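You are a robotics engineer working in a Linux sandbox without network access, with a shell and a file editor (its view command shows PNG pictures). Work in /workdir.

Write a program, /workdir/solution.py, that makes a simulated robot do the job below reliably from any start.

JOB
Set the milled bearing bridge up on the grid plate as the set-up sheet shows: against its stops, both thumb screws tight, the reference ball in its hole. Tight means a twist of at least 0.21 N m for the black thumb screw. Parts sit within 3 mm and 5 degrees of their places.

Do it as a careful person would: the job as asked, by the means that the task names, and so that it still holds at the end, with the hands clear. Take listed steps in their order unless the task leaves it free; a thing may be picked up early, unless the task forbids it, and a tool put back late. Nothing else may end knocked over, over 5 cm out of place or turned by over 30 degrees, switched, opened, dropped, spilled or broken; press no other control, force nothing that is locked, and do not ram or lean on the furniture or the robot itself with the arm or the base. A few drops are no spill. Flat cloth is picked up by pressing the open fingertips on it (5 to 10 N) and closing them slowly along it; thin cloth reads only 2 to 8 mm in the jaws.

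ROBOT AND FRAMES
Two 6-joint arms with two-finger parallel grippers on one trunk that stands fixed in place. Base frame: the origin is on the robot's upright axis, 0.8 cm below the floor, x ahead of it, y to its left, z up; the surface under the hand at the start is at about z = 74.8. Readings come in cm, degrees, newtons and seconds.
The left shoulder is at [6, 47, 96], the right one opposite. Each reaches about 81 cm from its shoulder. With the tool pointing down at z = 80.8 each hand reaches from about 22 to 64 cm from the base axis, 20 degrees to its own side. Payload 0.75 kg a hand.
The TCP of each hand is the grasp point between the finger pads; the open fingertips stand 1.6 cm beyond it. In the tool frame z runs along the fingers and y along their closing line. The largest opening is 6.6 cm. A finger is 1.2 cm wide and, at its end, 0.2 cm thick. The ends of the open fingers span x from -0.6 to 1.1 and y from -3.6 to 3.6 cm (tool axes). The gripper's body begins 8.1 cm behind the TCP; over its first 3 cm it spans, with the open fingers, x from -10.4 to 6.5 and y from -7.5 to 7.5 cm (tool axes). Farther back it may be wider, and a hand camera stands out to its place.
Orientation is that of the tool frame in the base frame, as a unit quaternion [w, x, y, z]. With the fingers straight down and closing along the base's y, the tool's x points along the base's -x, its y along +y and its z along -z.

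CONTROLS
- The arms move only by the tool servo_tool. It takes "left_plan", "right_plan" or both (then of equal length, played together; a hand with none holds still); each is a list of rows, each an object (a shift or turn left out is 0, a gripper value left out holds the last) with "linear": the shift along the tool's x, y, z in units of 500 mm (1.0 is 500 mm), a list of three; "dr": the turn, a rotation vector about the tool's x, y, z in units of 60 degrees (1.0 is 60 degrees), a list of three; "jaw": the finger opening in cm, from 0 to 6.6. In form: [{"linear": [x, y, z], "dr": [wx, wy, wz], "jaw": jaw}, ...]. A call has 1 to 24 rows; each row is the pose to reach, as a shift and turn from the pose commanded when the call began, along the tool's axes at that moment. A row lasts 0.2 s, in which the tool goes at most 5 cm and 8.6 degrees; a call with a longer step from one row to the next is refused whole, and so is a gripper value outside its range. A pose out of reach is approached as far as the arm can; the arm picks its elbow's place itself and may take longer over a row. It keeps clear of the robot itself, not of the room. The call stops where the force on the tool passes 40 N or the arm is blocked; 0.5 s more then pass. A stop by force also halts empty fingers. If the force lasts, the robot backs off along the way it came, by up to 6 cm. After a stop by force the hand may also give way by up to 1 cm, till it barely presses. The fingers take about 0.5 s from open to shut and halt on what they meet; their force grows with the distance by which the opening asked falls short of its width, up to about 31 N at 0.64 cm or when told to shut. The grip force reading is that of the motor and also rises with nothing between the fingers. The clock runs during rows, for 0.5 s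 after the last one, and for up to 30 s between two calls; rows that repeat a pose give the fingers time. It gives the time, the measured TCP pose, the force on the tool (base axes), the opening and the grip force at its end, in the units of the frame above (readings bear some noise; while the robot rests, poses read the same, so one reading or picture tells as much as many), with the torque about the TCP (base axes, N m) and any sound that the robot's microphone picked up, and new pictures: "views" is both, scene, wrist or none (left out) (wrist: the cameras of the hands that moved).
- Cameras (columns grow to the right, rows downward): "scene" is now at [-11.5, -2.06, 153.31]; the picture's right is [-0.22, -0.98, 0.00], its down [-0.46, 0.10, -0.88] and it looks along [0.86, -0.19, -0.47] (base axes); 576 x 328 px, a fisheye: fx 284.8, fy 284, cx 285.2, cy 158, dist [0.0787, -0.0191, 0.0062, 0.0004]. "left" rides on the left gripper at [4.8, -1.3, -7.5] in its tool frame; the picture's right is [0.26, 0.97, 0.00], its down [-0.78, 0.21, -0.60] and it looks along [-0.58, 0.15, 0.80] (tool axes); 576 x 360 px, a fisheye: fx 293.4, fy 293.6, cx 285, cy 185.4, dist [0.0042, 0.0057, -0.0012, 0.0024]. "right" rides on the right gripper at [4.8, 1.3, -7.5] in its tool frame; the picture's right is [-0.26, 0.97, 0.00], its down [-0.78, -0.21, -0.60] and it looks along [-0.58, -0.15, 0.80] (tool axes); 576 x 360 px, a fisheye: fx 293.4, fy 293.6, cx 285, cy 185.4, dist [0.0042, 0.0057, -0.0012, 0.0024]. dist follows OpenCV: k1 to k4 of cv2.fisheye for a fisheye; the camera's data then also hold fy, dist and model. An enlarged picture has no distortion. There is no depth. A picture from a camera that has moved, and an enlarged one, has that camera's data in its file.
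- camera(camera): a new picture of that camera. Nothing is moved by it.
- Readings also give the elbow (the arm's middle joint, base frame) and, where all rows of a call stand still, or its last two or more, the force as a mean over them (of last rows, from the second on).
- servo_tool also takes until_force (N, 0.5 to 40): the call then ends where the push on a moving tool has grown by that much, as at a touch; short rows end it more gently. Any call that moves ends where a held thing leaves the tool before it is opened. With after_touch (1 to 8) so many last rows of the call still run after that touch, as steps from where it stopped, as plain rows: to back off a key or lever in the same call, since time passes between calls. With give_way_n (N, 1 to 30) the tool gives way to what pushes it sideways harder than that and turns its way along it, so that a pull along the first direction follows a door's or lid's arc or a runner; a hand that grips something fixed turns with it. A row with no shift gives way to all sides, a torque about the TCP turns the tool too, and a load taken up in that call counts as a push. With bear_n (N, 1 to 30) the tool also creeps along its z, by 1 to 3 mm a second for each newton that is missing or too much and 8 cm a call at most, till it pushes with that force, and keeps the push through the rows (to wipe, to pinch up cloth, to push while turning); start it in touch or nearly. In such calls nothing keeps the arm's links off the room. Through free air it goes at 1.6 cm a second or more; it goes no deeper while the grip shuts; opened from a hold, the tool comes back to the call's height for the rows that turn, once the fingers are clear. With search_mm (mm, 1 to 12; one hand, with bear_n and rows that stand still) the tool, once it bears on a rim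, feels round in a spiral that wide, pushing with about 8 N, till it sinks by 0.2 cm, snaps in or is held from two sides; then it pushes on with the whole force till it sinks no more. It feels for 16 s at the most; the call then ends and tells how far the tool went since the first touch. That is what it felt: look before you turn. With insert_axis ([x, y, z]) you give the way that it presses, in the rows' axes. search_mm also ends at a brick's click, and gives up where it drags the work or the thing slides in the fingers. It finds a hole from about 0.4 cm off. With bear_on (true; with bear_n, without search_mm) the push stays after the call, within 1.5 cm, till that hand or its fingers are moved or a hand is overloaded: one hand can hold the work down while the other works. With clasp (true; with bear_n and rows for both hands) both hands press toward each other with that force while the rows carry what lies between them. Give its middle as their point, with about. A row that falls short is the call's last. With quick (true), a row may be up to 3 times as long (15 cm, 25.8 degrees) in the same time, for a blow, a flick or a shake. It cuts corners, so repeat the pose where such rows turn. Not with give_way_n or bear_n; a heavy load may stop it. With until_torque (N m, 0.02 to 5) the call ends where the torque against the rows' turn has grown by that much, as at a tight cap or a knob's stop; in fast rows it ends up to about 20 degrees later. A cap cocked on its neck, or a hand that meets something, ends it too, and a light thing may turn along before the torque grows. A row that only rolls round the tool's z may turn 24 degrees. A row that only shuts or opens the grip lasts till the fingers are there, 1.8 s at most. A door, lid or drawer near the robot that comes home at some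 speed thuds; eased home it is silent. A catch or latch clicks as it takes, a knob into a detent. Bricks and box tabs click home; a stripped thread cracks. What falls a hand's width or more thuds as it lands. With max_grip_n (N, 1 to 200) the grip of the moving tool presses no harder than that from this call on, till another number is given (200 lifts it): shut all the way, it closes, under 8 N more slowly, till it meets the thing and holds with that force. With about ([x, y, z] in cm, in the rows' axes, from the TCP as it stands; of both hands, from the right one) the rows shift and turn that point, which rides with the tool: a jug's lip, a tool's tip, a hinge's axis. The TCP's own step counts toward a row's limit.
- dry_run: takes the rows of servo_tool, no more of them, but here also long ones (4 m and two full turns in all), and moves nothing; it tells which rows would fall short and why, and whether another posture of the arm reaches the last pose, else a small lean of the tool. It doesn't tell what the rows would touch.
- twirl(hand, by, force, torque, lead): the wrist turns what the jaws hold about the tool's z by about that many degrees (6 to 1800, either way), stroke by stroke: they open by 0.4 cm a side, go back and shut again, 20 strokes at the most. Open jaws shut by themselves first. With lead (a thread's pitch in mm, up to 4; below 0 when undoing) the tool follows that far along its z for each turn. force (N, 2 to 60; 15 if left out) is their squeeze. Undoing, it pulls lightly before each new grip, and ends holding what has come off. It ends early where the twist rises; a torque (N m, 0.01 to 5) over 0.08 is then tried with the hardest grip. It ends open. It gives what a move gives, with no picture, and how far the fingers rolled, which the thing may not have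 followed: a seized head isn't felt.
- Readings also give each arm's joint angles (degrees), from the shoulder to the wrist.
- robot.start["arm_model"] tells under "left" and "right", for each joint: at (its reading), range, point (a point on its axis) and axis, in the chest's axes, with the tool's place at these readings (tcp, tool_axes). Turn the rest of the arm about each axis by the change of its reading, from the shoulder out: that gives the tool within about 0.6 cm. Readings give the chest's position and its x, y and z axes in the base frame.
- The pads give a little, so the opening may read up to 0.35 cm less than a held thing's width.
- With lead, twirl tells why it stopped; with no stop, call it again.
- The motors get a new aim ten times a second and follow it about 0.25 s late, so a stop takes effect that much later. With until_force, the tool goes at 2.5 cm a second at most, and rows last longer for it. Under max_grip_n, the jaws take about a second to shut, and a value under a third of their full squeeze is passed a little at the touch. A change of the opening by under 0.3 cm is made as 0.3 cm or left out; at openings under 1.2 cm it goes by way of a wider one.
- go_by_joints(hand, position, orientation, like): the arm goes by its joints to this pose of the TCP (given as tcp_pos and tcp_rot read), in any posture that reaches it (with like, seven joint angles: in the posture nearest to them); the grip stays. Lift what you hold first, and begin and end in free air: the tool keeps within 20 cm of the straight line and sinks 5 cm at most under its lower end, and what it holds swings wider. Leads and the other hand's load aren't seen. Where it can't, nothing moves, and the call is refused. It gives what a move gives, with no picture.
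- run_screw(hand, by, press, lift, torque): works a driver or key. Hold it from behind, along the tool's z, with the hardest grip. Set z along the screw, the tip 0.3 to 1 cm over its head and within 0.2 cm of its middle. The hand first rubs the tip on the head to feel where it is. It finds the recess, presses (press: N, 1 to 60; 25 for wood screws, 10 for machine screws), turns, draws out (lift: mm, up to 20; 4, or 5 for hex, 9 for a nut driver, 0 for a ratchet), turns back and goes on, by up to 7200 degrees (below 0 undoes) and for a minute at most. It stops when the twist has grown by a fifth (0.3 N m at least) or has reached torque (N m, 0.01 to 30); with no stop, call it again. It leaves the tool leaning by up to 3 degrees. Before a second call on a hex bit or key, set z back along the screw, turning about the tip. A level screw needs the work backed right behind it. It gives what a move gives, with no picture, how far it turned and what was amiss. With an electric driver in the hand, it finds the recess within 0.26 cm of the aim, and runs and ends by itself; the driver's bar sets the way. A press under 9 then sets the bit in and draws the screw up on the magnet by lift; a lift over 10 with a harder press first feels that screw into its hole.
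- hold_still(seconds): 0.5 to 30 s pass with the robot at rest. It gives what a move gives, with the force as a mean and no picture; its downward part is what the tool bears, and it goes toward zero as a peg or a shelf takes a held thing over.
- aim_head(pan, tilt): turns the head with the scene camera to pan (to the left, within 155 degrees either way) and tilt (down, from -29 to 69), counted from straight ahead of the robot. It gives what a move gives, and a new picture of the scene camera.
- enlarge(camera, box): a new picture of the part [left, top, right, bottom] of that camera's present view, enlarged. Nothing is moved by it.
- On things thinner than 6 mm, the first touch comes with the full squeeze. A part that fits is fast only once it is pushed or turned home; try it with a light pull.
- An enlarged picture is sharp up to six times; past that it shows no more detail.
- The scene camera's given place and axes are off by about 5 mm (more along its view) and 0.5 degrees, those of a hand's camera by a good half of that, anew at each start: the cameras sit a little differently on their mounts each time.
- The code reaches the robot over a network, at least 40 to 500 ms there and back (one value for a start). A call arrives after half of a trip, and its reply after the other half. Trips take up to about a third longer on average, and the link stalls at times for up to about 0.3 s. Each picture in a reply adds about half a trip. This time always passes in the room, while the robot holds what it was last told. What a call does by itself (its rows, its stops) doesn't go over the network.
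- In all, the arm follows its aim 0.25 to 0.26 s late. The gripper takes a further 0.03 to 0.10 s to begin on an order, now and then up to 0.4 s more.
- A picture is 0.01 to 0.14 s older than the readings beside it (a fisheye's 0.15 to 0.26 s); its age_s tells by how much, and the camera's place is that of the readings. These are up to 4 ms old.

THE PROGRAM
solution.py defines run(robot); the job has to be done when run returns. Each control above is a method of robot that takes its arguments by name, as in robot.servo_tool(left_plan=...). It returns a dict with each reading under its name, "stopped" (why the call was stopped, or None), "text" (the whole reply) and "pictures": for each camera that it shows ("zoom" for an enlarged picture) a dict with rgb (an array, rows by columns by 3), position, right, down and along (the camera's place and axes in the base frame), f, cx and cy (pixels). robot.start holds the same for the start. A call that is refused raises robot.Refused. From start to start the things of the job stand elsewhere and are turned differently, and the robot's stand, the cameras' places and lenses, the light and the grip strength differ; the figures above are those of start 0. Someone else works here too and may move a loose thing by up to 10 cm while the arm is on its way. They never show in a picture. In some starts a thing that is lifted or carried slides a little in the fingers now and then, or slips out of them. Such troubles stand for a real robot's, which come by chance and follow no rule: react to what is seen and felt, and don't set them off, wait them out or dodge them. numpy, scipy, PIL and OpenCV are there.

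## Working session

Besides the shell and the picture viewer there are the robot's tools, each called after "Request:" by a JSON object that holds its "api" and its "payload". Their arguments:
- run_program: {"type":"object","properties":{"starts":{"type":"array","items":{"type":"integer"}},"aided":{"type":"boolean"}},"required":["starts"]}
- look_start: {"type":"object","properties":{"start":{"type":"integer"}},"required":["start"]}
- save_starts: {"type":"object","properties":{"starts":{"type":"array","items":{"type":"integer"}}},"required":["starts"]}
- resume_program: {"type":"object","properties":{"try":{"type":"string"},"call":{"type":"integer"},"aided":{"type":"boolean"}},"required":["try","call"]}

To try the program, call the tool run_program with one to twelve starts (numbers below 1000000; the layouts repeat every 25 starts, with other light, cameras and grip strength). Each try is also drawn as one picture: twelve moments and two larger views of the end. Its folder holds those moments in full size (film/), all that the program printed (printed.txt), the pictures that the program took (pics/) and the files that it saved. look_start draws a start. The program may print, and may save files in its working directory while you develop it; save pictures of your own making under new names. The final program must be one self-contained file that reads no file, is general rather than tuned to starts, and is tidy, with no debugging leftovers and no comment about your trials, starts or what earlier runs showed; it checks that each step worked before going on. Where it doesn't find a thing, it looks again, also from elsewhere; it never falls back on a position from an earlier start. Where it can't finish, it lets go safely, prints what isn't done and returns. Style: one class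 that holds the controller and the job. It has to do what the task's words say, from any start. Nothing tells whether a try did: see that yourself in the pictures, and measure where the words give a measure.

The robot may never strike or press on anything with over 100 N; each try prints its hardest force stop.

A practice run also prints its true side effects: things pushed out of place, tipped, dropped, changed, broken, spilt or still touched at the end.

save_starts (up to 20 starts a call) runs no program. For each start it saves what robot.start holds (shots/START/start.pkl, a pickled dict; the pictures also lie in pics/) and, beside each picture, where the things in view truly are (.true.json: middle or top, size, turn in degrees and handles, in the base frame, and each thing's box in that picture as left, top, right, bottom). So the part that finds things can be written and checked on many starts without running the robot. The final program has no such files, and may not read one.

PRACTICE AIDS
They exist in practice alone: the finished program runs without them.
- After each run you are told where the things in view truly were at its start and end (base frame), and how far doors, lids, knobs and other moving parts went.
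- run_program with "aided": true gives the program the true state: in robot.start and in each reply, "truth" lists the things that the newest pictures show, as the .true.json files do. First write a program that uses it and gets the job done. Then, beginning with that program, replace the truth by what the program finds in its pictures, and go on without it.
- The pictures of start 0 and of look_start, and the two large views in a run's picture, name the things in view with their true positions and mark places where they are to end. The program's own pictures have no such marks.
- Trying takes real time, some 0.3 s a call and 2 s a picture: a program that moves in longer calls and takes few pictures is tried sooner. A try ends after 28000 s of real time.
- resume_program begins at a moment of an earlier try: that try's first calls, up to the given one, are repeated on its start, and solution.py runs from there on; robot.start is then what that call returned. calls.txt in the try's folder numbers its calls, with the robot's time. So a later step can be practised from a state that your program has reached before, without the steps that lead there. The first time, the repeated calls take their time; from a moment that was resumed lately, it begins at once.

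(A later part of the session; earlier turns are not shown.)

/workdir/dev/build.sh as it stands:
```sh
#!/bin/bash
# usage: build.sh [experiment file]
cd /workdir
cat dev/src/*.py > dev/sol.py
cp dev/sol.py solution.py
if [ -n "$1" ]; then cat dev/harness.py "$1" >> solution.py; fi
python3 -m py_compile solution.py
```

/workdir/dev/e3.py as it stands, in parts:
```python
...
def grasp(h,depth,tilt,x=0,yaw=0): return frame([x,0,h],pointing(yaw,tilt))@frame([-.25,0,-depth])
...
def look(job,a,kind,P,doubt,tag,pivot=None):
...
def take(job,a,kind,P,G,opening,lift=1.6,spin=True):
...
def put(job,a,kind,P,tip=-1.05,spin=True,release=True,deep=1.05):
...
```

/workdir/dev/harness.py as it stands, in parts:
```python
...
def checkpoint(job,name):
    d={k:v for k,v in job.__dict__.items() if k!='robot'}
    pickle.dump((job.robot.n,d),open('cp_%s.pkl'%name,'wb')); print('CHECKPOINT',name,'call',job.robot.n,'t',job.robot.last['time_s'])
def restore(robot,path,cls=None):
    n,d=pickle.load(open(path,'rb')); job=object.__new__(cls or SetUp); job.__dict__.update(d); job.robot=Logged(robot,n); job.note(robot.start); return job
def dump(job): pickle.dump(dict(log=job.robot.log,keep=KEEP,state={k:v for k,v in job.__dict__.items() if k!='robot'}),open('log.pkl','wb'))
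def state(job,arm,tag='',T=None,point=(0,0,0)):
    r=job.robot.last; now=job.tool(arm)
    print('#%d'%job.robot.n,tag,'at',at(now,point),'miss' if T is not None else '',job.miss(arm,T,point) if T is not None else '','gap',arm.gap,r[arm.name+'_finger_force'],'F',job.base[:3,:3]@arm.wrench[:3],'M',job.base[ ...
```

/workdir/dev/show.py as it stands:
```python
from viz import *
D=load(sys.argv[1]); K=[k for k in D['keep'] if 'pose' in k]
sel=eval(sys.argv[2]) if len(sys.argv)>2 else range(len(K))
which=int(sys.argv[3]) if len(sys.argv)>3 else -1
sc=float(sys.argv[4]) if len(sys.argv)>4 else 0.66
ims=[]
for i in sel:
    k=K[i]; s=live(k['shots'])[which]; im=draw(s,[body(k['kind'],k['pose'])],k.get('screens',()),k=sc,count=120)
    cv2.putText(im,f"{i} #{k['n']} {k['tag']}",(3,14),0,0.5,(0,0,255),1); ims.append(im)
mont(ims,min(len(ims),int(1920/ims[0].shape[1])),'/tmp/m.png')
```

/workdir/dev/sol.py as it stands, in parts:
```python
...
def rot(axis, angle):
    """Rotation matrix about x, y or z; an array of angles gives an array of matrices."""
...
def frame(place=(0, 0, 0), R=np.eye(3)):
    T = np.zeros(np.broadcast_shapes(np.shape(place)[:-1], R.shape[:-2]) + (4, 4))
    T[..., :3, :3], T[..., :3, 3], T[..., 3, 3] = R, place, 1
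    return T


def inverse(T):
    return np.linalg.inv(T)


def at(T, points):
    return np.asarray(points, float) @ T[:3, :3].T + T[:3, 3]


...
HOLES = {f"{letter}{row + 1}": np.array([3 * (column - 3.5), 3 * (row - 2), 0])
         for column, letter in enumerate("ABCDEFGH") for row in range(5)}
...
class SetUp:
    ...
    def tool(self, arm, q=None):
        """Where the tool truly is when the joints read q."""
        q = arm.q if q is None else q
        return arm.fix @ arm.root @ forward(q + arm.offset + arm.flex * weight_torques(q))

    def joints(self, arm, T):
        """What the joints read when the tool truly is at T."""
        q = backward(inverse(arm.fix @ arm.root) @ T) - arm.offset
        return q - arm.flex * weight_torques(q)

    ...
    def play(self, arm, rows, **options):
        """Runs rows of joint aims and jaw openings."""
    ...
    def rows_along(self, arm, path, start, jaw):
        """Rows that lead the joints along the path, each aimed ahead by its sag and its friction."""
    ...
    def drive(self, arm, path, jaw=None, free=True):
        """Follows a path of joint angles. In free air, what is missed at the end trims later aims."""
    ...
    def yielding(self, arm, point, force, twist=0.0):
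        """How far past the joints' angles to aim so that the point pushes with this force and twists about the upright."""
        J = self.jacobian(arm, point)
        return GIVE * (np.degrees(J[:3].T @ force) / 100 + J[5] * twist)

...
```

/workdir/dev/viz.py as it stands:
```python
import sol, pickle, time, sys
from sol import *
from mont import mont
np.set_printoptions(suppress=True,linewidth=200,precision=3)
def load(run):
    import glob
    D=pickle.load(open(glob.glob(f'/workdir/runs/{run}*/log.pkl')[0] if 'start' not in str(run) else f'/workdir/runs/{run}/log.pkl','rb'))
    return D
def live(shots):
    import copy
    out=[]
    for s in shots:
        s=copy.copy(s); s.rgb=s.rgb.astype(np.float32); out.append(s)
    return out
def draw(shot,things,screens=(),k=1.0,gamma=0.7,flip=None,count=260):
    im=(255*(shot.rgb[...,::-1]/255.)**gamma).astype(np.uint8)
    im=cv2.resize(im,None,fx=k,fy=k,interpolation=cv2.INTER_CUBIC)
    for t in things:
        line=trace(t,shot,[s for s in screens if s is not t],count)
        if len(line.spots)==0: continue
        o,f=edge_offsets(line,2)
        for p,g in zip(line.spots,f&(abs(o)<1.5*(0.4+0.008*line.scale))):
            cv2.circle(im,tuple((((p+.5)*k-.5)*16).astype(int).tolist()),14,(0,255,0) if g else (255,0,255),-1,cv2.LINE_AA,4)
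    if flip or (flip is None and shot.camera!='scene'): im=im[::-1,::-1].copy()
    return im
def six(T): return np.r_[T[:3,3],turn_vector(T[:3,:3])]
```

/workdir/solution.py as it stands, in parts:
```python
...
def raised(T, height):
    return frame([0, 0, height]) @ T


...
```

View /tmp/m.png

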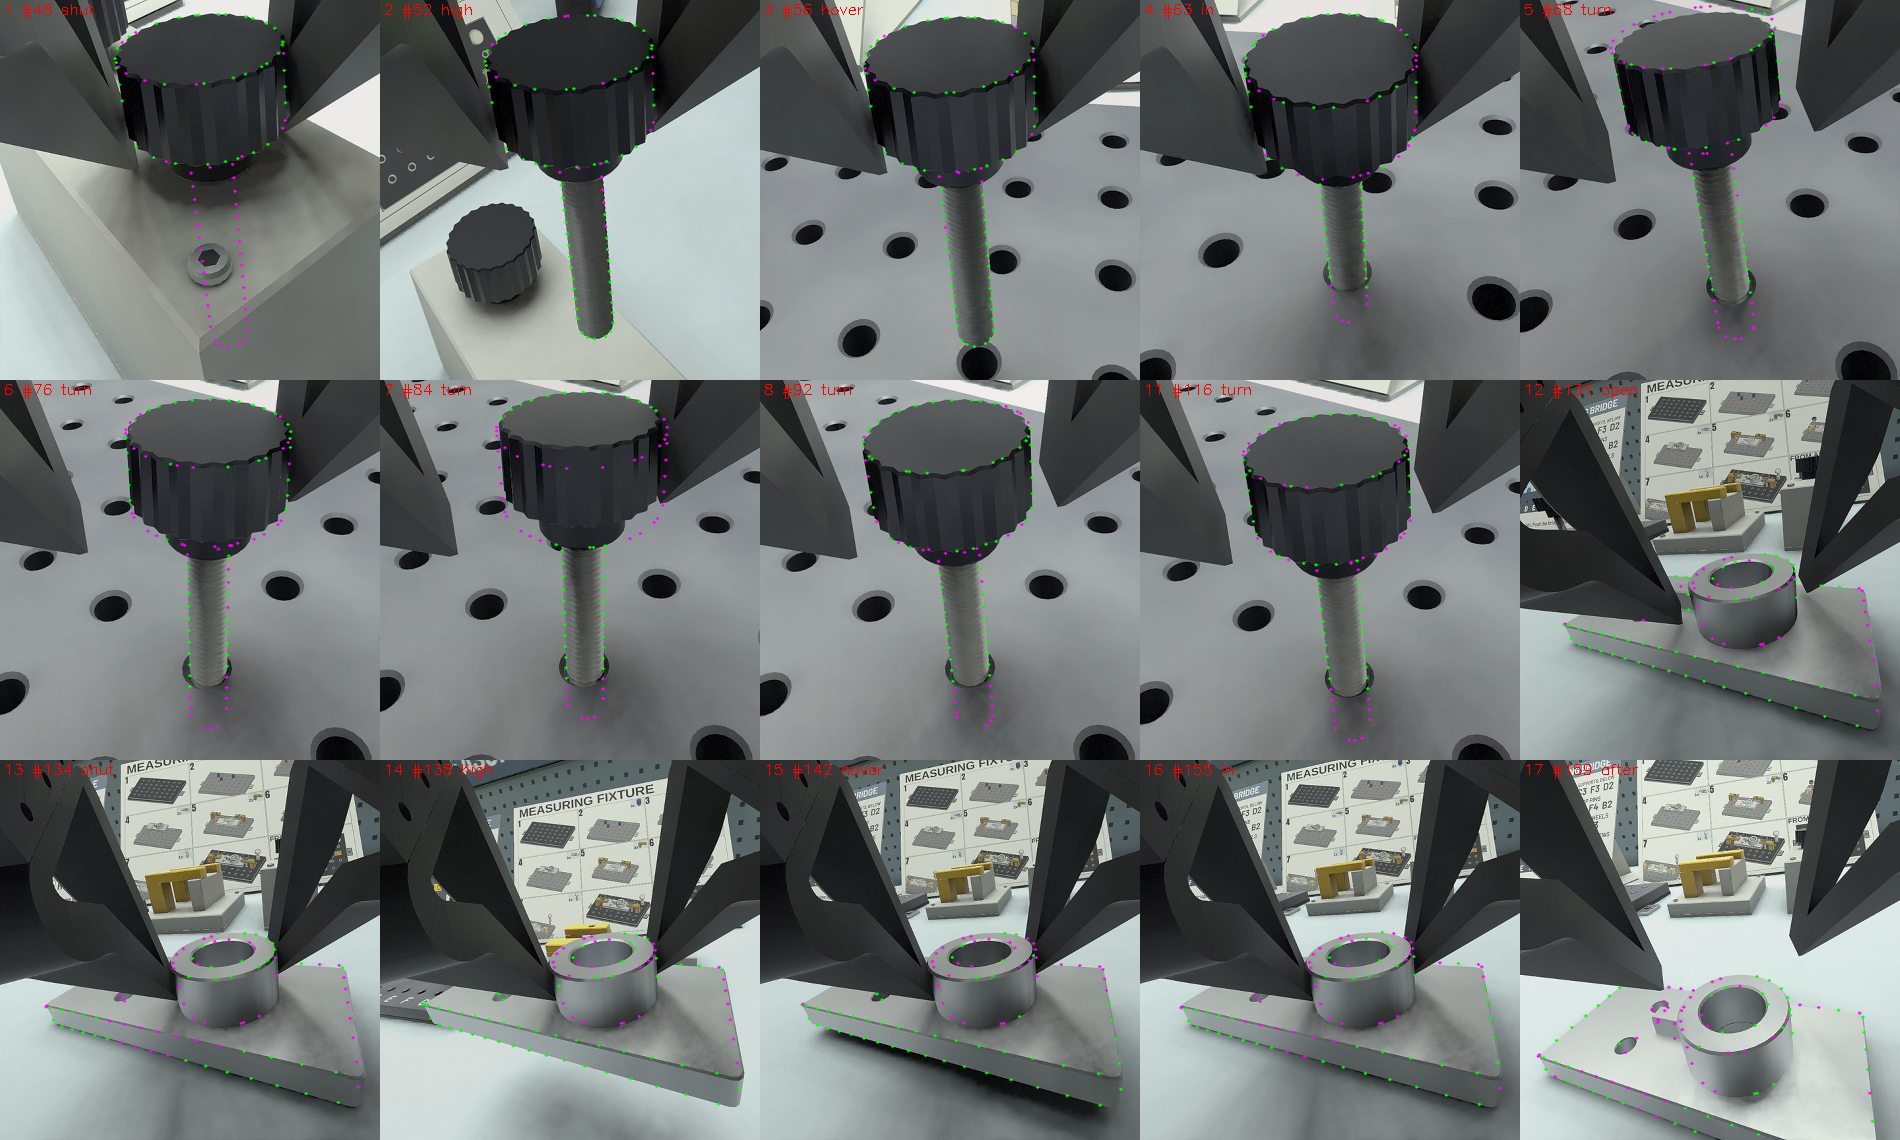

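```bash
cd /workdir && cat >> dev/elib.py <<'E'
def truth(job,name):
    r=job.robot.last['truth']; r=r['things'] if isinstance(r,dict) else r
    for t in r:
        if name in t['name']: print('   TRUE',t['name'],at(job.base,t['centre']),{k:v for k,v in t.items() if k not in('name','centre','box','size')}); break
E
cat dev/elib.py > dev/e3.py; cat >> dev/e3.py <<'E'
def run(robot):
    job=restore(robot,'/workdir/runs/010_start1/cp_cal.pkl'); L,R=job.arms
    try:
        take(job,R,'clamp',frame([21.4,.26,-.27]),grasp(4.0,.6,15,4.3,180),3.4,spin=False)
        put(job,R,'clamp',frame([20,-20,-1.15],rot('z',-60)@rot('y',38)),tip=0,spin=False,deep=0); truth(job,'clamp')
        take(job,R,'screw',frame([35.1,.3,3.6]),grasp(1.2,.2,30),4.2)
        P=put(job,R,'screw',frame(HOLES['G3']+[0,0,4.8]),tip=-5,release=False,deep=0.2)
        a=R; G=inverse(a.held); pt=at(a.held,[0,0,1.2]); P=frame(np.r_[HOLES['G3'][:2],(job.tool(a)@a.held)[2,3]],P[:3,:3]); G=grasp(1.2,.2,30)
        checkpoint(job,'screw')
        def arc(a0,a1): return job.joints(a,P@frame(R=rot('z',np.linspace(a0,a1,int(abs(a1-a0)/6)+2)[1:]))@G)
        now=0
        for k in range(16):
            push=job.yielding(a,pt,np.array([0,0,-3.]))
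            rows=[(a.aim,0)]+[(q+push,j) for q,j in job.rows_along(a,arc(now,-40),a.q,0)]
            job.play(a,rows); state(job,a,'turned %d'%k,P@frame(R=rot('z',-40))@G,pt)
            job.play(a,[(a.aim-push,0),(a.aim-push,3.8)])
            job.drive(a,arc(-40,20)); now=20
            if k%3==0:
                Q=look(job,a,'screw',P,[.1,.1,.2,2,2,0],'turn'); P[2,3]=Q[2,3]; truth(job,'screw')
    except Exception: print(traceback.format_exc())
    dump(job)
E
dev/build.sh dev/e3.py
```

```text
(no output)
```

Request:
{"api": "resume_program", "payload": {"try": "runs/010_start1", "call": 36, "aided": true}}

```text
start 1: the program ran to its end; ended at 141 s after 22 calls; force stops 0; side effects: grid clamp0 is still touched; picture: runs/013_start1/film.png
truly, at the start (base frame, cm): blue support middle [49.4, 29.9, 75.6], turned -83.0 degrees; red stop pin middle [49.9, 25.8, 76.6], turned -83.0 degrees; blue support middle [50.5, 21.6, 75.6], turned -83.0 degrees; red stop pin middle [54.2, 30.5, 76.6], turned -83.0 degrees; blue support middle [54.7, 26.4, 75.6], turned -83.0 degrees; red stop pin middle [55.2, 22.2, 76.6], turned -83.0 degrees; reference ball middle [55.7, 18.0, 77.6], turned -83.0 degrees; milled bearing bridge middle [47.7, -35.0, 75.0], turned -89.0 degrees; yellow clamp middle [60.3, -26.6, 76.7], turned -83.0 degrees; yellow clamp middle [65.6, -25.9, 76.7], turned -83.0 degrees; black thumb screw middle [61.7, -37.8, 77.5], turned -83.0 degrees; black thumb screw middle [67.0, -37.2, 77.5], turned -83.0 degrees; set-up sheet middle [76.9, 23.3, 86.6], turned -83.0 degrees
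truly, at the end (base frame, cm): blue support middle [49.4, 29.9, 75.6], turned -83.0 degrees; red stop pin middle [49.9, 25.8, 76.6], turned -83.0 degrees; blue support middle [50.5, 21.6, 75.6], turned -83.0 degrees; red stop pin middle [54.2, 30.5, 76.6], turned -83.0 degrees; blue support middle [54.7, 26.4, 75.6], turned -83.0 degrees; red stop pin middle [55.2, 22.2, 76.6], turned -83.0 degrees; reference ball middle [55.7, 18.0, 77.6], turned -83.0 degrees; milled bearing bridge middle [47.7, -35.0, 75.0], turned -89.0 degrees; yellow clamp middle [36.8, -27.0, 81.9], turned -148.0 degrees; yellow clamp middle [65.6, -25.9, 76.7], turned -83.0 degrees; black thumb screw middle [61.7, -37.8, 77.5], turned -83.0 degrees; black thumb screw middle [67.0, -37.2, 77.5], turned -83.0 degrees
] aim-q [ 0.39 -0.18  0.06 -0.03 -0.4  -0.04]
#46 settled at [25.81  0.45  4.74] miss [-0.2  -0.19 -0.37 -0.4  -0.06  0.23] gap 3.42 0.6 F [ 2.55 -2.23 13.  ] M [-0.12  0.07  0.02] aim-q [ 1.04  0.54  0.65 -0.03 -0.02 -0.16]
   look open clamp pose [21.27  0.28 -0.33] d [-0.13  0.02 -0.06] [0. 0. 0.] share 0.78
#49 shut at [25.8   0.35  4.74] miss [-0.31 -0.07 -0.43 -0.24 -0.07  0.21] gap 1.92 32.9 F [ 2.07  2.87 14.8 ] M [ 0.11  0.11 -0.14] aim-q [ 1.02  0.66  0.43 -0.06 -0.07 -0.16]
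   look shut clamp pose [21.3   0.32 -0.31] d [0.02 0.03 0.02] [0.29 0.29 0.  ] share 0.60
#52 lifted at [25.53  0.21  5.83] miss [ 0.26  0.14  0.52  0.29  0.14 -0.42] gap 1.89 33.2 F [-0.34  2.96 -8.8 ] M [ 0.33 -0.06 -0.1 ] aim-q [ 0.51 -2.74 -0.53  0.06  0.21  0.11]
#53 high at [25.83  0.26 12.92] miss [-0.04  0.09  0.43  0.61  0.16 -0.3 ] gap 1.89 33.2 F [ 0.1   3.31 -7.9 ] M [ 0.27  0.16 -0.03] aim-q [-0.11 -2.84 -0.15  0.07 -0.43  0.15]
   look high clamp pose [21.35  0.21  7.77] d [ 0.    0.06 -0.08] [ 0.13 -0.49  0.  ] share 0.62
Traceback (most recent call last):
  File "solution.py", line 798, in run
    put(job,R,'clamp',frame([20,-20,-1.15],rot('z',-60)@rot('y',38)),tip=0,spin=False,deep=0); truth(job,'clamp')
    ~~~^^^^^^^^^^^^^^^^^^^^^^^^^^^^^^^^^^^^^^^^^^^^^^^^^^^^^^^^^^^^^^^^^^^^^^^^^^^^^^^^^^^^^^
  File "solution.py", line 777, in put
    job.glide(a,raised(P@G,deep+1)); pt=at(a.held,[0,0,tip]); state(job,a,'hover',raised(P@G,deep+1),pt)
    ~~~~~~~~~^^^^^^^^^^^^^^^^^^^^^^
  File "solution.py", line 617, in glide
    self.drive(arm, self.joints(arm, between(self.tool(arm), T, pace, 4 * pace)), **options)
    ~~~~~~~~~~^^^^^^^^^^^^^^^^^^^^^^^^^^^^^^^^^^^^^^^^^^^^^^^^^^^^^^^^^^^^^^^^^^^^^^^^^^^^^^
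  File "solution.py", line 610, in drive
    self.play(arm, self.rows_along(arm, path, start, arm.jaw if jaw is None else jaw))
    ~~~~~~~~~^^^^^^^^^^^^^^^^^^^^^^^^^^^^^^^^^^^^^^^^^^^^^^^^^^^^^^^^^^^^^^^^^^^^^^^^^
  File "solution.py", line 585, in play
    reply = self.call("servo_tool", **{f"{arm.name}_plan": plan}, **options)
  File "solution.py", line 538, in call
    reply = getattr(self.robot, control)(**arguments)
  File "solution.py", line 721, in f
    r=getattr(s.robot,name)(**kw); s.n+=1; s.last.update(r)
Refused: row 11 steps farther than a row can; nothing moved
```

```bash
cd /workdir; cut -c1-150 runs/013_start1/printed.txt | head -62;  python3 dev/show.py 013 "[0,1,2,3,4,5,9,10,11,16]"
```

```text
#39 hover at [25.83  0.27  5.31] miss [-0.22 -0.01  0.06  0.45 -0.2  -0.1 ] gap 3.39 0.0 F [ 0.46 -6.1   3.6 ] M [ 0.09  0.09 -0.09] aim-q [-0.02 -0.8
#40 down at [25.86  0.27  4.75] miss [-0.25 -0.01 -0.37 -0.17 -0.15  0.21] gap 3.33 0.1 F [-0.24 12.82 10.4 ] M [-0.21  0.03 -0.06] aim-q [ 0.39 -0.18
#46 settled at [25.81  0.45  4.74] miss [-0.2  -0.19 -0.37 -0.4  -0.06  0.23] gap 3.42 0.6 F [ 2.55 -2.23 13.  ] M [-0.12  0.07  0.02] aim-q [ 1.04  0
   look open clamp pose [21.27  0.28 -0.33] d [-0.13  0.02 -0.06] [0. 0. 0.] share 0.78
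#49 shut at [25.8   0.35  4.74] miss [-0.31 -0.07 -0.43 -0.24 -0.07  0.21] gap 1.92 32.9 F [ 2.07  2.87 14.8 ] M [ 0.11  0.11 -0.14] aim-q [ 1.02  0.6
   look shut clamp pose [21.3   0.32 -0.31] d [0.02 0.03 0.02] [0.29 0.29 0.  ] share 0.60
#52 lifted at [25.53  0.21  5.83] miss [ 0.26  0.14  0.52  0.29  0.14 -0.42] gap 1.89 33.2 F [-0.34  2.96 -8.8 ] M [ 0.33 -0.06 -0.1 ] aim-q [ 0.51 -2
#53 high at [25.83  0.26 12.92] miss [-0.04  0.09  0.43  0.61  0.16 -0.3 ] gap 1.89 33.2 F [ 0.1   3.31 -7.9 ] M [ 0.27  0.16 -0.03] aim-q [-0.11 -2.8
   look high clamp pose [21.35  0.21  7.77] d [ 0.    0.06 -0.08] [ 0.13 -0.49  0.  ] share 0.62
Traceback (most recent call last):
  File "solution.py", line 798, in run
    put(job,R,'clamp',frame([20,-20,-1.15],rot('z',-60)@rot('y',38)),tip=0,spin=False,deep=0); truth(job,'clamp')
    ~~~^^^^^^^^^^^^^^^^^^^^^^^^^^^^^^^^^^^^^^^^^^^^^^^^^^^^^^^^^^^^^^^^^^^^^^^^^^^^^^^^^^^^^^
  File "solution.py", line 777, in put
    job.glide(a,raised(P@G,deep+1)); pt=at(a.held,[0,0,tip]); state(job,a,'hover',raised(P@G,deep+1),pt)
    ~~~~~~~~~^^^^^^^^^^^^^^^^^^^^^^
  File "solution.py", line 617, in glide
    self.drive(arm, self.joints(arm, between(self.tool(arm), T, pace, 4 * pace)), **options)
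    ~~~~~~~~~~^^^^^^^^^^^^^^^^^^^^^^^^^^^^^^^^^^^^^^^^^^^^^^^^^^^^^^^^^^^^^^^^^^^^^^^^^^^^^^
  File "solution.py", line 610, in drive
    self.play(arm, self.rows_along(arm, path, start, arm.jaw if jaw is None else jaw))
    ~~~~~~~~~^^^^^^^^^^^^^^^^^^^^^^^^^^^^^^^^^^^^^^^^^^^^^^^^^^^^^^^^^^^^^^^^^^^^^^^^^
  File "solution.py", line 585, in play
    reply = self.call("servo_tool", **{f"{arm.name}_plan": plan}, **options)
  File "solution.py", line 538, in call
    reply = getattr(self.robot, control)(**arguments)
  File "solution.py", line 721, in f
    r=getattr(s.robot,name)(**kw); s.n+=1; s.last.update(r)
Refused: row 11 steps farther than a row can; nothing moved
Traceback (most recent call last):
  File "/workdir/dev/show.py", line 8, in <module>
    k=K[i]; s=live(k['shots'])[which]; im=draw(s,[body(k['kind'],k['pose'])],k.get('screens',()),k=sc,count=120)
      ~^^^
IndexError: list index out of range
```

View /tmp/m.png

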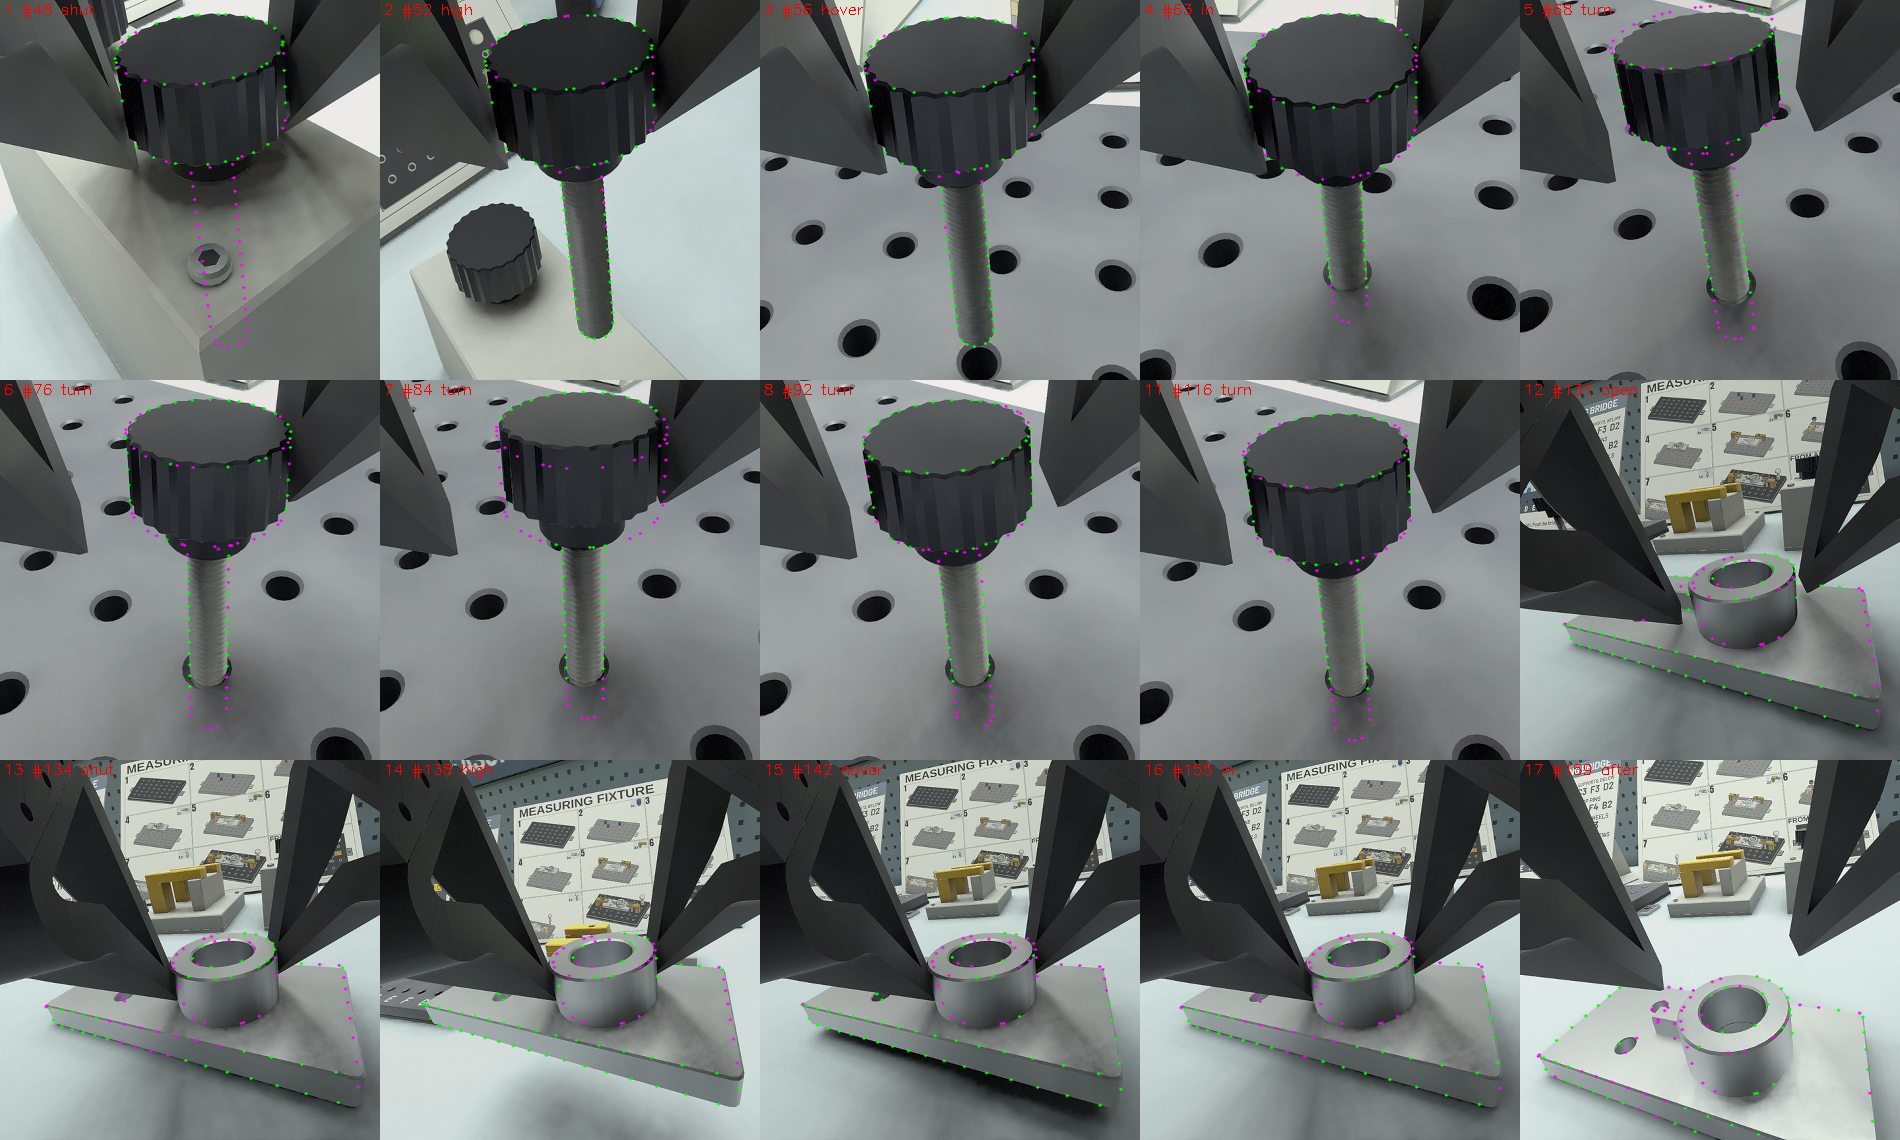

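```bash
cd /workdir && python3 - <<'E'
s=open('dev/e3.py').read()
s=s.replace("grasp(4.0,.6,15,4.3,180)","grasp(3.9,.7,10,2.8,180)").replace("rot('z',-60)@rot('y',38)","rot('z',-20)@rot('y',38)")
open('dev/e3.py','w').write(s)
E
dev/build.sh dev/e3.py; python3 - <<'E'
import sys; sys.path.insert(0,'/workdir')
from solution import *
n,d=pickle.load(open('/workdir/runs/010_start1/cp_cal.pkl','rb')); job=object.__new__(SetUp); job.__dict__.update(d); R=job.arms[1]
G=grasp(3.9,.7,10,2.8,180)
for P in (frame([21.4,.26,-.27]),frame([20,-20,-1.15],rot('z',-20)@rot('y',38))):
  for h in (0,8): print(job.joints(R,raised(P@G,h)))
E
```

```text
[ 17.7   56.61  49.07   7.95  72.67 -85.42]
[ 17.71  52.1   42.3    7.56  83.77 -83.41]
[   5.26   31.4   132.05   89.12   44.63 -159.36]
[   5.28   15.39  133.35   74.81   46.12 -138.91]
```

Request:
{"api": "resume_program", "payload": {"try": "runs/010_start1", "call": 36, "aided": true}}

```text
start 1: the program ran to its end; ended at 364 s after 137 calls; force stops 0; side effects: none; picture: runs/014_start1/film.png
truly, at the start (base frame, cm): blue support middle [49.4, 29.9, 75.6], turned -83.0 degrees; red stop pin middle [49.9, 25.8, 76.6], turned -83.0 degrees; blue support middle [50.5, 21.6, 75.6], turned -83.0 degrees; red stop pin middle [54.2, 30.5, 76.6], turned -83.0 degrees; blue support middle [54.7, 26.4, 75.6], turned -83.0 degrees; red stop pin middle [55.2, 22.2, 76.6], turned -83.0 degrees; reference ball middle [55.7, 18.0, 77.6], turned -83.0 degrees; milled bearing bridge middle [47.7, -35.0, 75.0], turned -89.0 degrees; yellow clamp middle [60.3, -26.6, 76.7], turned -83.0 degrees; yellow clamp middle [65.6, -25.9, 76.7], turned -83.0 degrees; black thumb screw middle [61.7, -37.8, 77.5],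 turned -83.0 degrees; black thumb screw middle [67.0, -37.2, 77.5], turned -83.0 degrees; set-up sheet middle [76.9, 23.3, 86.6], turned -83.0 degrees
truly, at the end (base frame, cm): reference ball middle [55.7, 18.0, 77.6], turned -83.0 degrees; milled bearing bridge middle [47.7, -35.0, 75.0], turned -89.0 degrees; yellow clamp middle [38.9, -28.6, 74.1], turned -104.0 degrees; yellow clamp middle [65.6, -25.9, 76.7], turned -83.0 degrees; black thumb screw middle [57.9, -10.6, 78.5], turned 107.0 degrees; leaflet middle [84.5, -24.0, 86.6], turned -73.0 degrees; set-up sheet middle [76.9, 23.3, 86.6], turned -83.0 degrees
  ] share 0.74
   TRUE black thumb screw [ 7.24 -0.08  3.4 ] {'yaw': -65.0, 'tilt': 0, 'foot_top_z': [75.2, 82.1]}
#141 turned 7 at [7.53 0.   5.92] miss [ 0.01  0.03 -0.07 -0.18  0.19 -0.12] gap 2.64 33.1 F [ 10.32 -13.56   7.3 ] M [0.07 0.52 0.14] aim-q [ 0.2   0.51 -1.06 -0.33  0.66  0.05]
#144 turned 8 at [ 7.54 -0.02  5.79] miss [-0.    0.05  0.06 -0.19  0.14  0.11] gap 2.64 32.8 F [ 10.41 -14.48   7.2 ] M [0.1  0.48 0.1 ] aim-q [ 0.18  0.58 -1.54 -0.23  1.01 -0.31]
#147 turned 9 at [7.59 0.14 5.81] miss [-0.05 -0.11  0.04 -0.33 -0.02  0.29] gap 2.64 32.4 F [ 8.61 -8.61  3.4 ] M [0.2  0.59 0.15] aim-q [ 0.3   0.09 -0.66 -0.26  0.75 -0.38]
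   grid 21 0.13 shift [-0.01  0.01 -0.01] [-0.11 -0.01 -0.14]
   look turn screw pose [7.41 0.04 4.71] d [ 0.07  0.05 -0.08] [-0.33  0.58  0.  ] share 0.77
   TRUE black thumb screw [ 7.24 -0.08  3.3 ] {'yaw': 111.0, 'tilt': 0, 'foot_top_z': [75.1, 82.0]}
#152 turned 10 at [7.55 0.08 5.93] miss [-0.01 -0.04 -0.18 -0.57  0.14  0.12] gap 2.64 33.2 F [  8.91 -11.17   5.9 ] M [0.18 0.54 0.12] aim-q [ 0.17  0.6  -1.2   0.09  0.95 -0.51]
#155 turned 11 at [7.54 0.08 5.59] miss [-0.01 -0.05  0.17 -0.16 -0.24  0.39] gap 2.61 32.7 F [ 7.11 -7.72  1.5 ] M [0.18 0.57 0.14] aim-q [ 0.31 -0.14 -0.52 -0.53  0.78 -0.43]
#158 turned 12 at [7.54 0.   5.81] miss [ 0.    0.03 -0.05 -0.22  0.05  0.22] gap 2.64 32.9 F [  9.38 -13.04   8.1 ] M [0.11 0.55 0.12] aim-q [ 0.19  0.34 -0.96 -0.28  0.69 -0.35]
   grid 21 0.12 shift [-0.   -0.01 -0.01] [-0.05 -0.08  0.08]
   look turn screw pose [7.42 0.05 4.65] d [ 0.09  0.05 -0.05] [-0.1  0.5 -0. ] share 0.79
   TRUE black thumb screw [ 7.24 -0.08  3.2 ] {'yaw': -71.0, 'tilt': 0, 'foot_top_z': [75.1, 82.0]}
#163 turned 13 at [7.54 0.03 5.69] miss [ 0.   -0.    0.   -0.04  0.2   0.28] gap 2.64 33.0 F [ 10.81 -13.72   6.3 ] M [0.08 0.56 0.13] aim-q [ 0.2   0.03 -0.48 -0.41  0.37 -0.15]
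#166 turned 14 at [7.54 0.06 5.72] miss [-0.   -0.03 -0.03 -0.04  0.17  0.38] gap 2.64 32.9 F [ 11.05 -15.06   7.5 ] M [0.16 0.56 0.13] aim-q [ 0.21 -0.05 -0.13 -0.44 -0.03 -0.19]
#169 turned 15 at [ 7.5  -0.03  5.6 ] miss [ 0.04  0.06  0.1  -0.02  0.34  0.2 ] gap 2.64 33.1 F [ 10.96 -13.33   5.7 ] M [0.17 0.55 0.13] aim-q [ 0.11  0.02 -0.56 -0.27  0.23 -0.22]
   grid 21 0.12 shift [ 0.01 -0.01  0.03] [ 0.03  0.02 -0.03]
   look turn screw pose [ 7.48 -0.01  4.62] d [ 0.01  0.03 -0.05] [-0.25  1.18  0.  ] share 0.73
   TRUE black thumb screw [ 7.24 -0.08  3.2 ] {'yaw': 107.0, 'tilt': 0, 'foot_top_z': [75.0, 81.9]}
```

```bash
cd /workdir; cut -c1-130 runs/014_start1/printed.txt | grep -v "grid\|hover\|high\|near" | head -62;  python3 dev/show.py 014 "[0,1,2,3,4,5,9,10,11,16]"
```

```text
#40 down at [24.42  0.2   4.31] miss [-0.34  0.06  0.05 -0.02  0.01  0.14] gap 3.39 0.1 F [-0.98  5.96  3.1 ] M [-0.28 -0.19  0.04
#46 settled at [24.05  0.18  4.55] miss [ 0.03  0.08 -0.18  0.02  0.18  0.21] gap 3.39 0.1 F [  2.45 -13.7    3.2 ] M [-0.26 -0.04
   look open clamp pose [21.3   0.27 -0.35] d [-0.1   0.01 -0.08] [0. 0. 0.] share 0.84
#49 shut at [24.05  0.27  4.48] miss [-0.08  0.01 -0.19  0.03  0.18  0.36] gap 1.95 32.9 F [ 1.16 -6.99  2.4 ] M [-0.07 -0.06  0.0
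   look shut clamp pose [21.21  0.33 -0.37] d [-0.09  0.05 -0.02] [0.22 1.81 0.  ] share 0.58
#52 lifted at [24.23  0.34  5.7 ] miss [-0.18 -0.07  0.38 -0.05  0.07  0.27] gap 1.95 33.4 F [ 0.15  2.9  -8.  ] M [ 0.3   0.11 -0
#66 settled at [ 20.16 -19.97  -0.77] miss [-0.16 -0.03 -0.08 -0.   -0.25  0.13] gap 1.95 32.4 F [  0.53   7.59 -11.7 ] M [-0.07 -
#67 in at [ 20.04 -20.1   -1.05] miss [-0.04  0.1  -0.1  -0.09 -0.17 -0.09] gap 1.95 33.0 F [ 1.81 -5.76  8.4 ] M [0.   0.27 0.13]
#68 push4 at [ 20.19 -20.2   -1.54] miss [-0.19  0.2   0.39  0.53  0.81  0.14] gap 1.95 33.1 F [ 0.79 -5.84  7.4 ] M [ 0.08  0.52 
#69 push8 at [ 20.2  -20.22  -1.56] miss [-0.2   0.22  0.41  0.55  0.91 -0.12] gap 1.95 32.4 F [ 0.13 -6.36 15.5 ] M [ 0.09  0.4  
#70 push0 at [ 19.97 -20.11  -1.39] miss [ 0.03  0.11  0.24  0.01  0.52 -0.3 ] gap 1.95 32.7 F [ 0.17 -1.93  2.9 ] M [ 0.   -0.38 
   look in clamp pose [ 19.69 -20.12  -0.81] d [-0.56 -0.1   0.31] [-2.16  6.64  0.  ] share 0.68
#73 open at [ 19.96 -20.1   -1.38] miss [ 0.04  0.1   0.23  0.01  0.52 -0.3 ] gap 2.94 0.1 F [-0.26 -2.08  2.4 ] M [ 0.05 -0.29 -0
   look after clamp pose [ 20.19 -20.06  -1.19] d [0.18 0.01 0.09] [1.24 3.56 0.  ] share 0.71
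   TRUE yellow clamp [ 22.79 -21.14  -1.2 ] {'yaw': -104.0, 'tilt': 40, 'foot_top_z': [70.1, 78.2]}
   spin -25.0 comfort 14.22238300781531 [ 15.13  38.91  87.44 -31.63  30.22  50.03]
#81 down at [35.12  0.57  5.23] miss [ 0.02 -0.16 -0.13 -0.32  0.29 -0.44] gap 4.14 0.1 F [ 0.87 -6.05  4.3 ] M [-0.27 -0.03 -0.22
#87 settled at [35.11  0.54  5.21] miss [ 0.03 -0.13 -0.11 -0.11  0.2  -0.33] gap 4.14 0.1 F [-0.54 10.34  4.2 ] M [-0.15 -0.19 -0
   look open screw pose [35.11  0.48  3.54] d [ 0.17  0.06 -0.06] [ 0.  0. -0.] share 0.50
#90 shut at [35.23  0.43  5.24] miss [-0.07  0.16 -0.2  -0.07 -0.08  0.67] gap 2.64 32.8 F [0.19 7.33 5.6 ] M [0.29 0.2  0.12] aim
   look shut screw pose [35.21  0.41  3.58] d [-0.03 -0.12  0.04] [1.56 0.46 0.  ] share 0.49
#93 lifted at [35.15  0.3   6.92] miss [ 0.08  0.13 -0.09  0.44 -0.22  0.51] gap 2.64 33.2 F [-0.28  5.07 -8.4 ] M [0.28 0.01 0.2 
   spin 0.0 comfort 15.834688814438145 [36.59 50.17 61.27 -5.7  42.07  0.5 ]
#107 settled at [ 7.51 -0.09 -0.01] miss [-0.01  0.09  0.31  0.23 -0.09 -0.1 ] gap 2.64 32.7 F [  6.16 -14.66   0.7 ] M [0.19 0.02
#108 in at [ 7.51 -0.04 -0.05] miss [-0.01  0.04 -0.15  0.26 -0.12  0.04] gap 2.64 32.7 F [ 3.61 -5.08  8.5 ] M [-0.44 -0.12 -0.06
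#109 push4 at [ 7.51 -0.01 -0.07] miss [-0.01  0.01 -0.13  0.1  -0.02  0.04] gap 2.64 33.1 F [ 2.45 -4.63 13.8 ] M [-0.5  -0.07 -0
#110 push8 at [ 7.53 -0.07 -0.21] miss [-0.03  0.07  0.01  0.25 -0.05  0.29] gap 2.64 33.4 F [  7.31 -12.69  16.2 ] M [-0.03  0.07
#111 push0 at [ 7.55 -0.07 -0.21] miss [-0.05  0.07  0.01  0.23  0.06  0.31] gap 2.64 32.6 F [ 3.09 -5.22  7.  ] M [-0.39 -0.12 -0
   look in screw pose [7.42 0.15 4.87] d [0.25 0.01 0.02] [-0.09  0.56  0.  ] share 0.76
CHECKPOINT screw call 113 t 222.4
#114 turned 0 at [ 7.53 -0.09  6.02] miss [ 0.01  0.12 -0.13 -0.18  0.3  -0.11] gap 2.64 33.0 F [ 12.59 -16.46   8.2 ] M [0.02 0.3
   look turn screw pose [7.41 0.09 4.88] d [0.07 0.06 0.1 ] [0.36 0.7  0.  ] share 0.74
   TRUE black thumb screw [ 7.24 -0.08  3.5 ] {'yaw': -59.0, 'tilt': 0, 'foot_top_z': [75.3, 82.2]}
#119 turned 1 at [7.58 0.21 6.12] miss [-0.04 -0.18 -0.19 -0.58  0.06 -0.09] gap 2.64 32.8 F [ 10.57 -13.19   8.3 ] M [0.14 0.4  0
#122 turned 2 at [7.57 0.15 5.97] miss [-0.03 -0.12 -0.04 -0.5  -0.12  0.11] gap 2.64 32.4 F [  9.43 -11.03   5.4 ] M [0.09 0.55 0
#125 turned 3 at [ 7.5  -0.12  5.82] miss [0.04 0.15 0.11 0.16 0.05 0.41] gap 2.64 32.8 F [ 11.3  -15.49   5.4 ] M [0.1  0.5  0.11
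   look turn screw pose [ 7.48 -0.03  4.87] d [ 0.03 -0.03 -0.02] [-0.25  1.24  0.  ] share 0.71
   TRUE black thumb screw [ 7.24 -0.08  3.4 ] {'yaw': 118.0, 'tilt': 0, 'foot_top_z': [75.3, 82.2]}
#130 turned 4 at [7.54 0.13 5.96] miss [ 0.   -0.1  -0.04 -0.31  0.15  0.18] gap 2.64 32.6 F [  8.94 -10.06   4.3 ] M [0.15 0.55 0
#133 turned 5 at [7.5  0.   5.92] miss [ 0.03  0.03  0.   -0.43  0.09  0.06] gap 2.64 32.8 F [ 8.85 -9.15  3.1 ] M [0.21 0.55 0.12
#136 turned 6 at [7.53 0.06 6.07] miss [ 0.01 -0.03 -0.15 -0.38  0.39  0.24] gap 2.64 33.1 F [ 10.33 -14.37   7.4 ] M [0.01 0.49 0
   look turn screw pose [ 7.47 -0.    4.81] d [ 0.02  0.05 -0.1 ] [-0.06  1.28  0.  ] share 0.74
   TRUE black thumb screw [ 7.24 -0.08  3.4 ] {'yaw': -65.0, 'tilt': 0, 'foot_top_z': [75.2, 82.1]}
#141 turned 7 at [7.53 0.   5.92] miss [ 0.01  0.03 -0.07 -0.18  0.19 -0.12] gap 2.64 33.1 F [ 10.32 -13.56   7.3 ] M [0.07 0.52 0
#144 turned 8 at [ 7.54 -0.02  5.79] miss [-0.    0.05  0.06 -0.19  0.14  0.11] gap 2.64 32.8 F [ 10.41 -14.48   7.2 ] M [0.1  0.4
#147 turned 9 at [7.59 0.14 5.81] miss [-0.05 -0.11  0.04 -0.33 -0.02  0.29] gap 2.64 32.4 F [ 8.61 -8.61  3.4 ] M [0.2  0.59 0.15
   look turn screw pose [7.41 0.04 4.71] d [ 0.07  0.05 -0.08] [-0.33  0.58  0.  ] share 0.77
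   TRUE black thumb screw [ 7.24 -0.08  3.3 ] {'yaw': 111.0, 'tilt': 0, 'foot_top_z': [75.1, 82.0]}
#152 turned 10 at [7.55 0.08 5.93] miss [-0.01 -0.04 -0.18 -0.57  0.14  0.12] gap 2.64 33.2 F [  8.91 -11.17   5.9 ] M [0.18 0.54 
#155 turned 11 at [7.54 0.08 5.59] miss [-0.01 -0.05  0.17 -0.16 -0.24  0.39] gap 2.61 32.7 F [ 7.11 -7.72  1.5 ] M [0.18 0.57 0.1
#158 turned 12 at [7.54 0.   5.81] miss [ 0.    0.03 -0.05 -0.22  0.05  0.22] gap 2.64 32.9 F [  9.38 -13.04   8.1 ] M [0.11 0.55 
   look turn screw pose [7.42 0.05 4.65] d [ 0.09  0.05 -0.05] [-0.1  0.5 -0. ] share 0.79
   TRUE black thumb screw [ 7.24 -0.08  3.2 ] {'yaw': -71.0, 'tilt': 0, 'foot_top_z': [75.1, 82.0]}
#163 turned 13 at [7.54 0.03 5.69] miss [ 0.   -0.    0.   -0.04  0.2   0.28] gap 2.64 33.0 F [ 10.81 -13.72   6.3 ] M [0.08 0.56 
#166 turned 14 at [7.54 0.06 5.72] miss [-0.   -0.03 -0.03 -0.04  0.17  0.38] gap 2.64 32.9 F [ 11.05 -15.06   7.5 ] M [0.16 0.56 
#169 turned 15 at [ 7.5  -0.03  5.6 ] miss [ 0.04  0.06  0.1  -0.02  0.34  0.2 ] gap 2.64 33.1 F [ 10.96 -13.33   5.7 ] M [0.17 0.
   look turn screw pose [ 7.48 -0.01  4.62] d [ 0.01  0.03 -0.05] [-0.25  1.18  0.  ] share 0.73
   TRUE black thumb screw [ 7.24 -0.08  3.2 ] {'yaw': 107.0, 'tilt': 0, 'foot_top_z': [75.0, 81.9]}
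```

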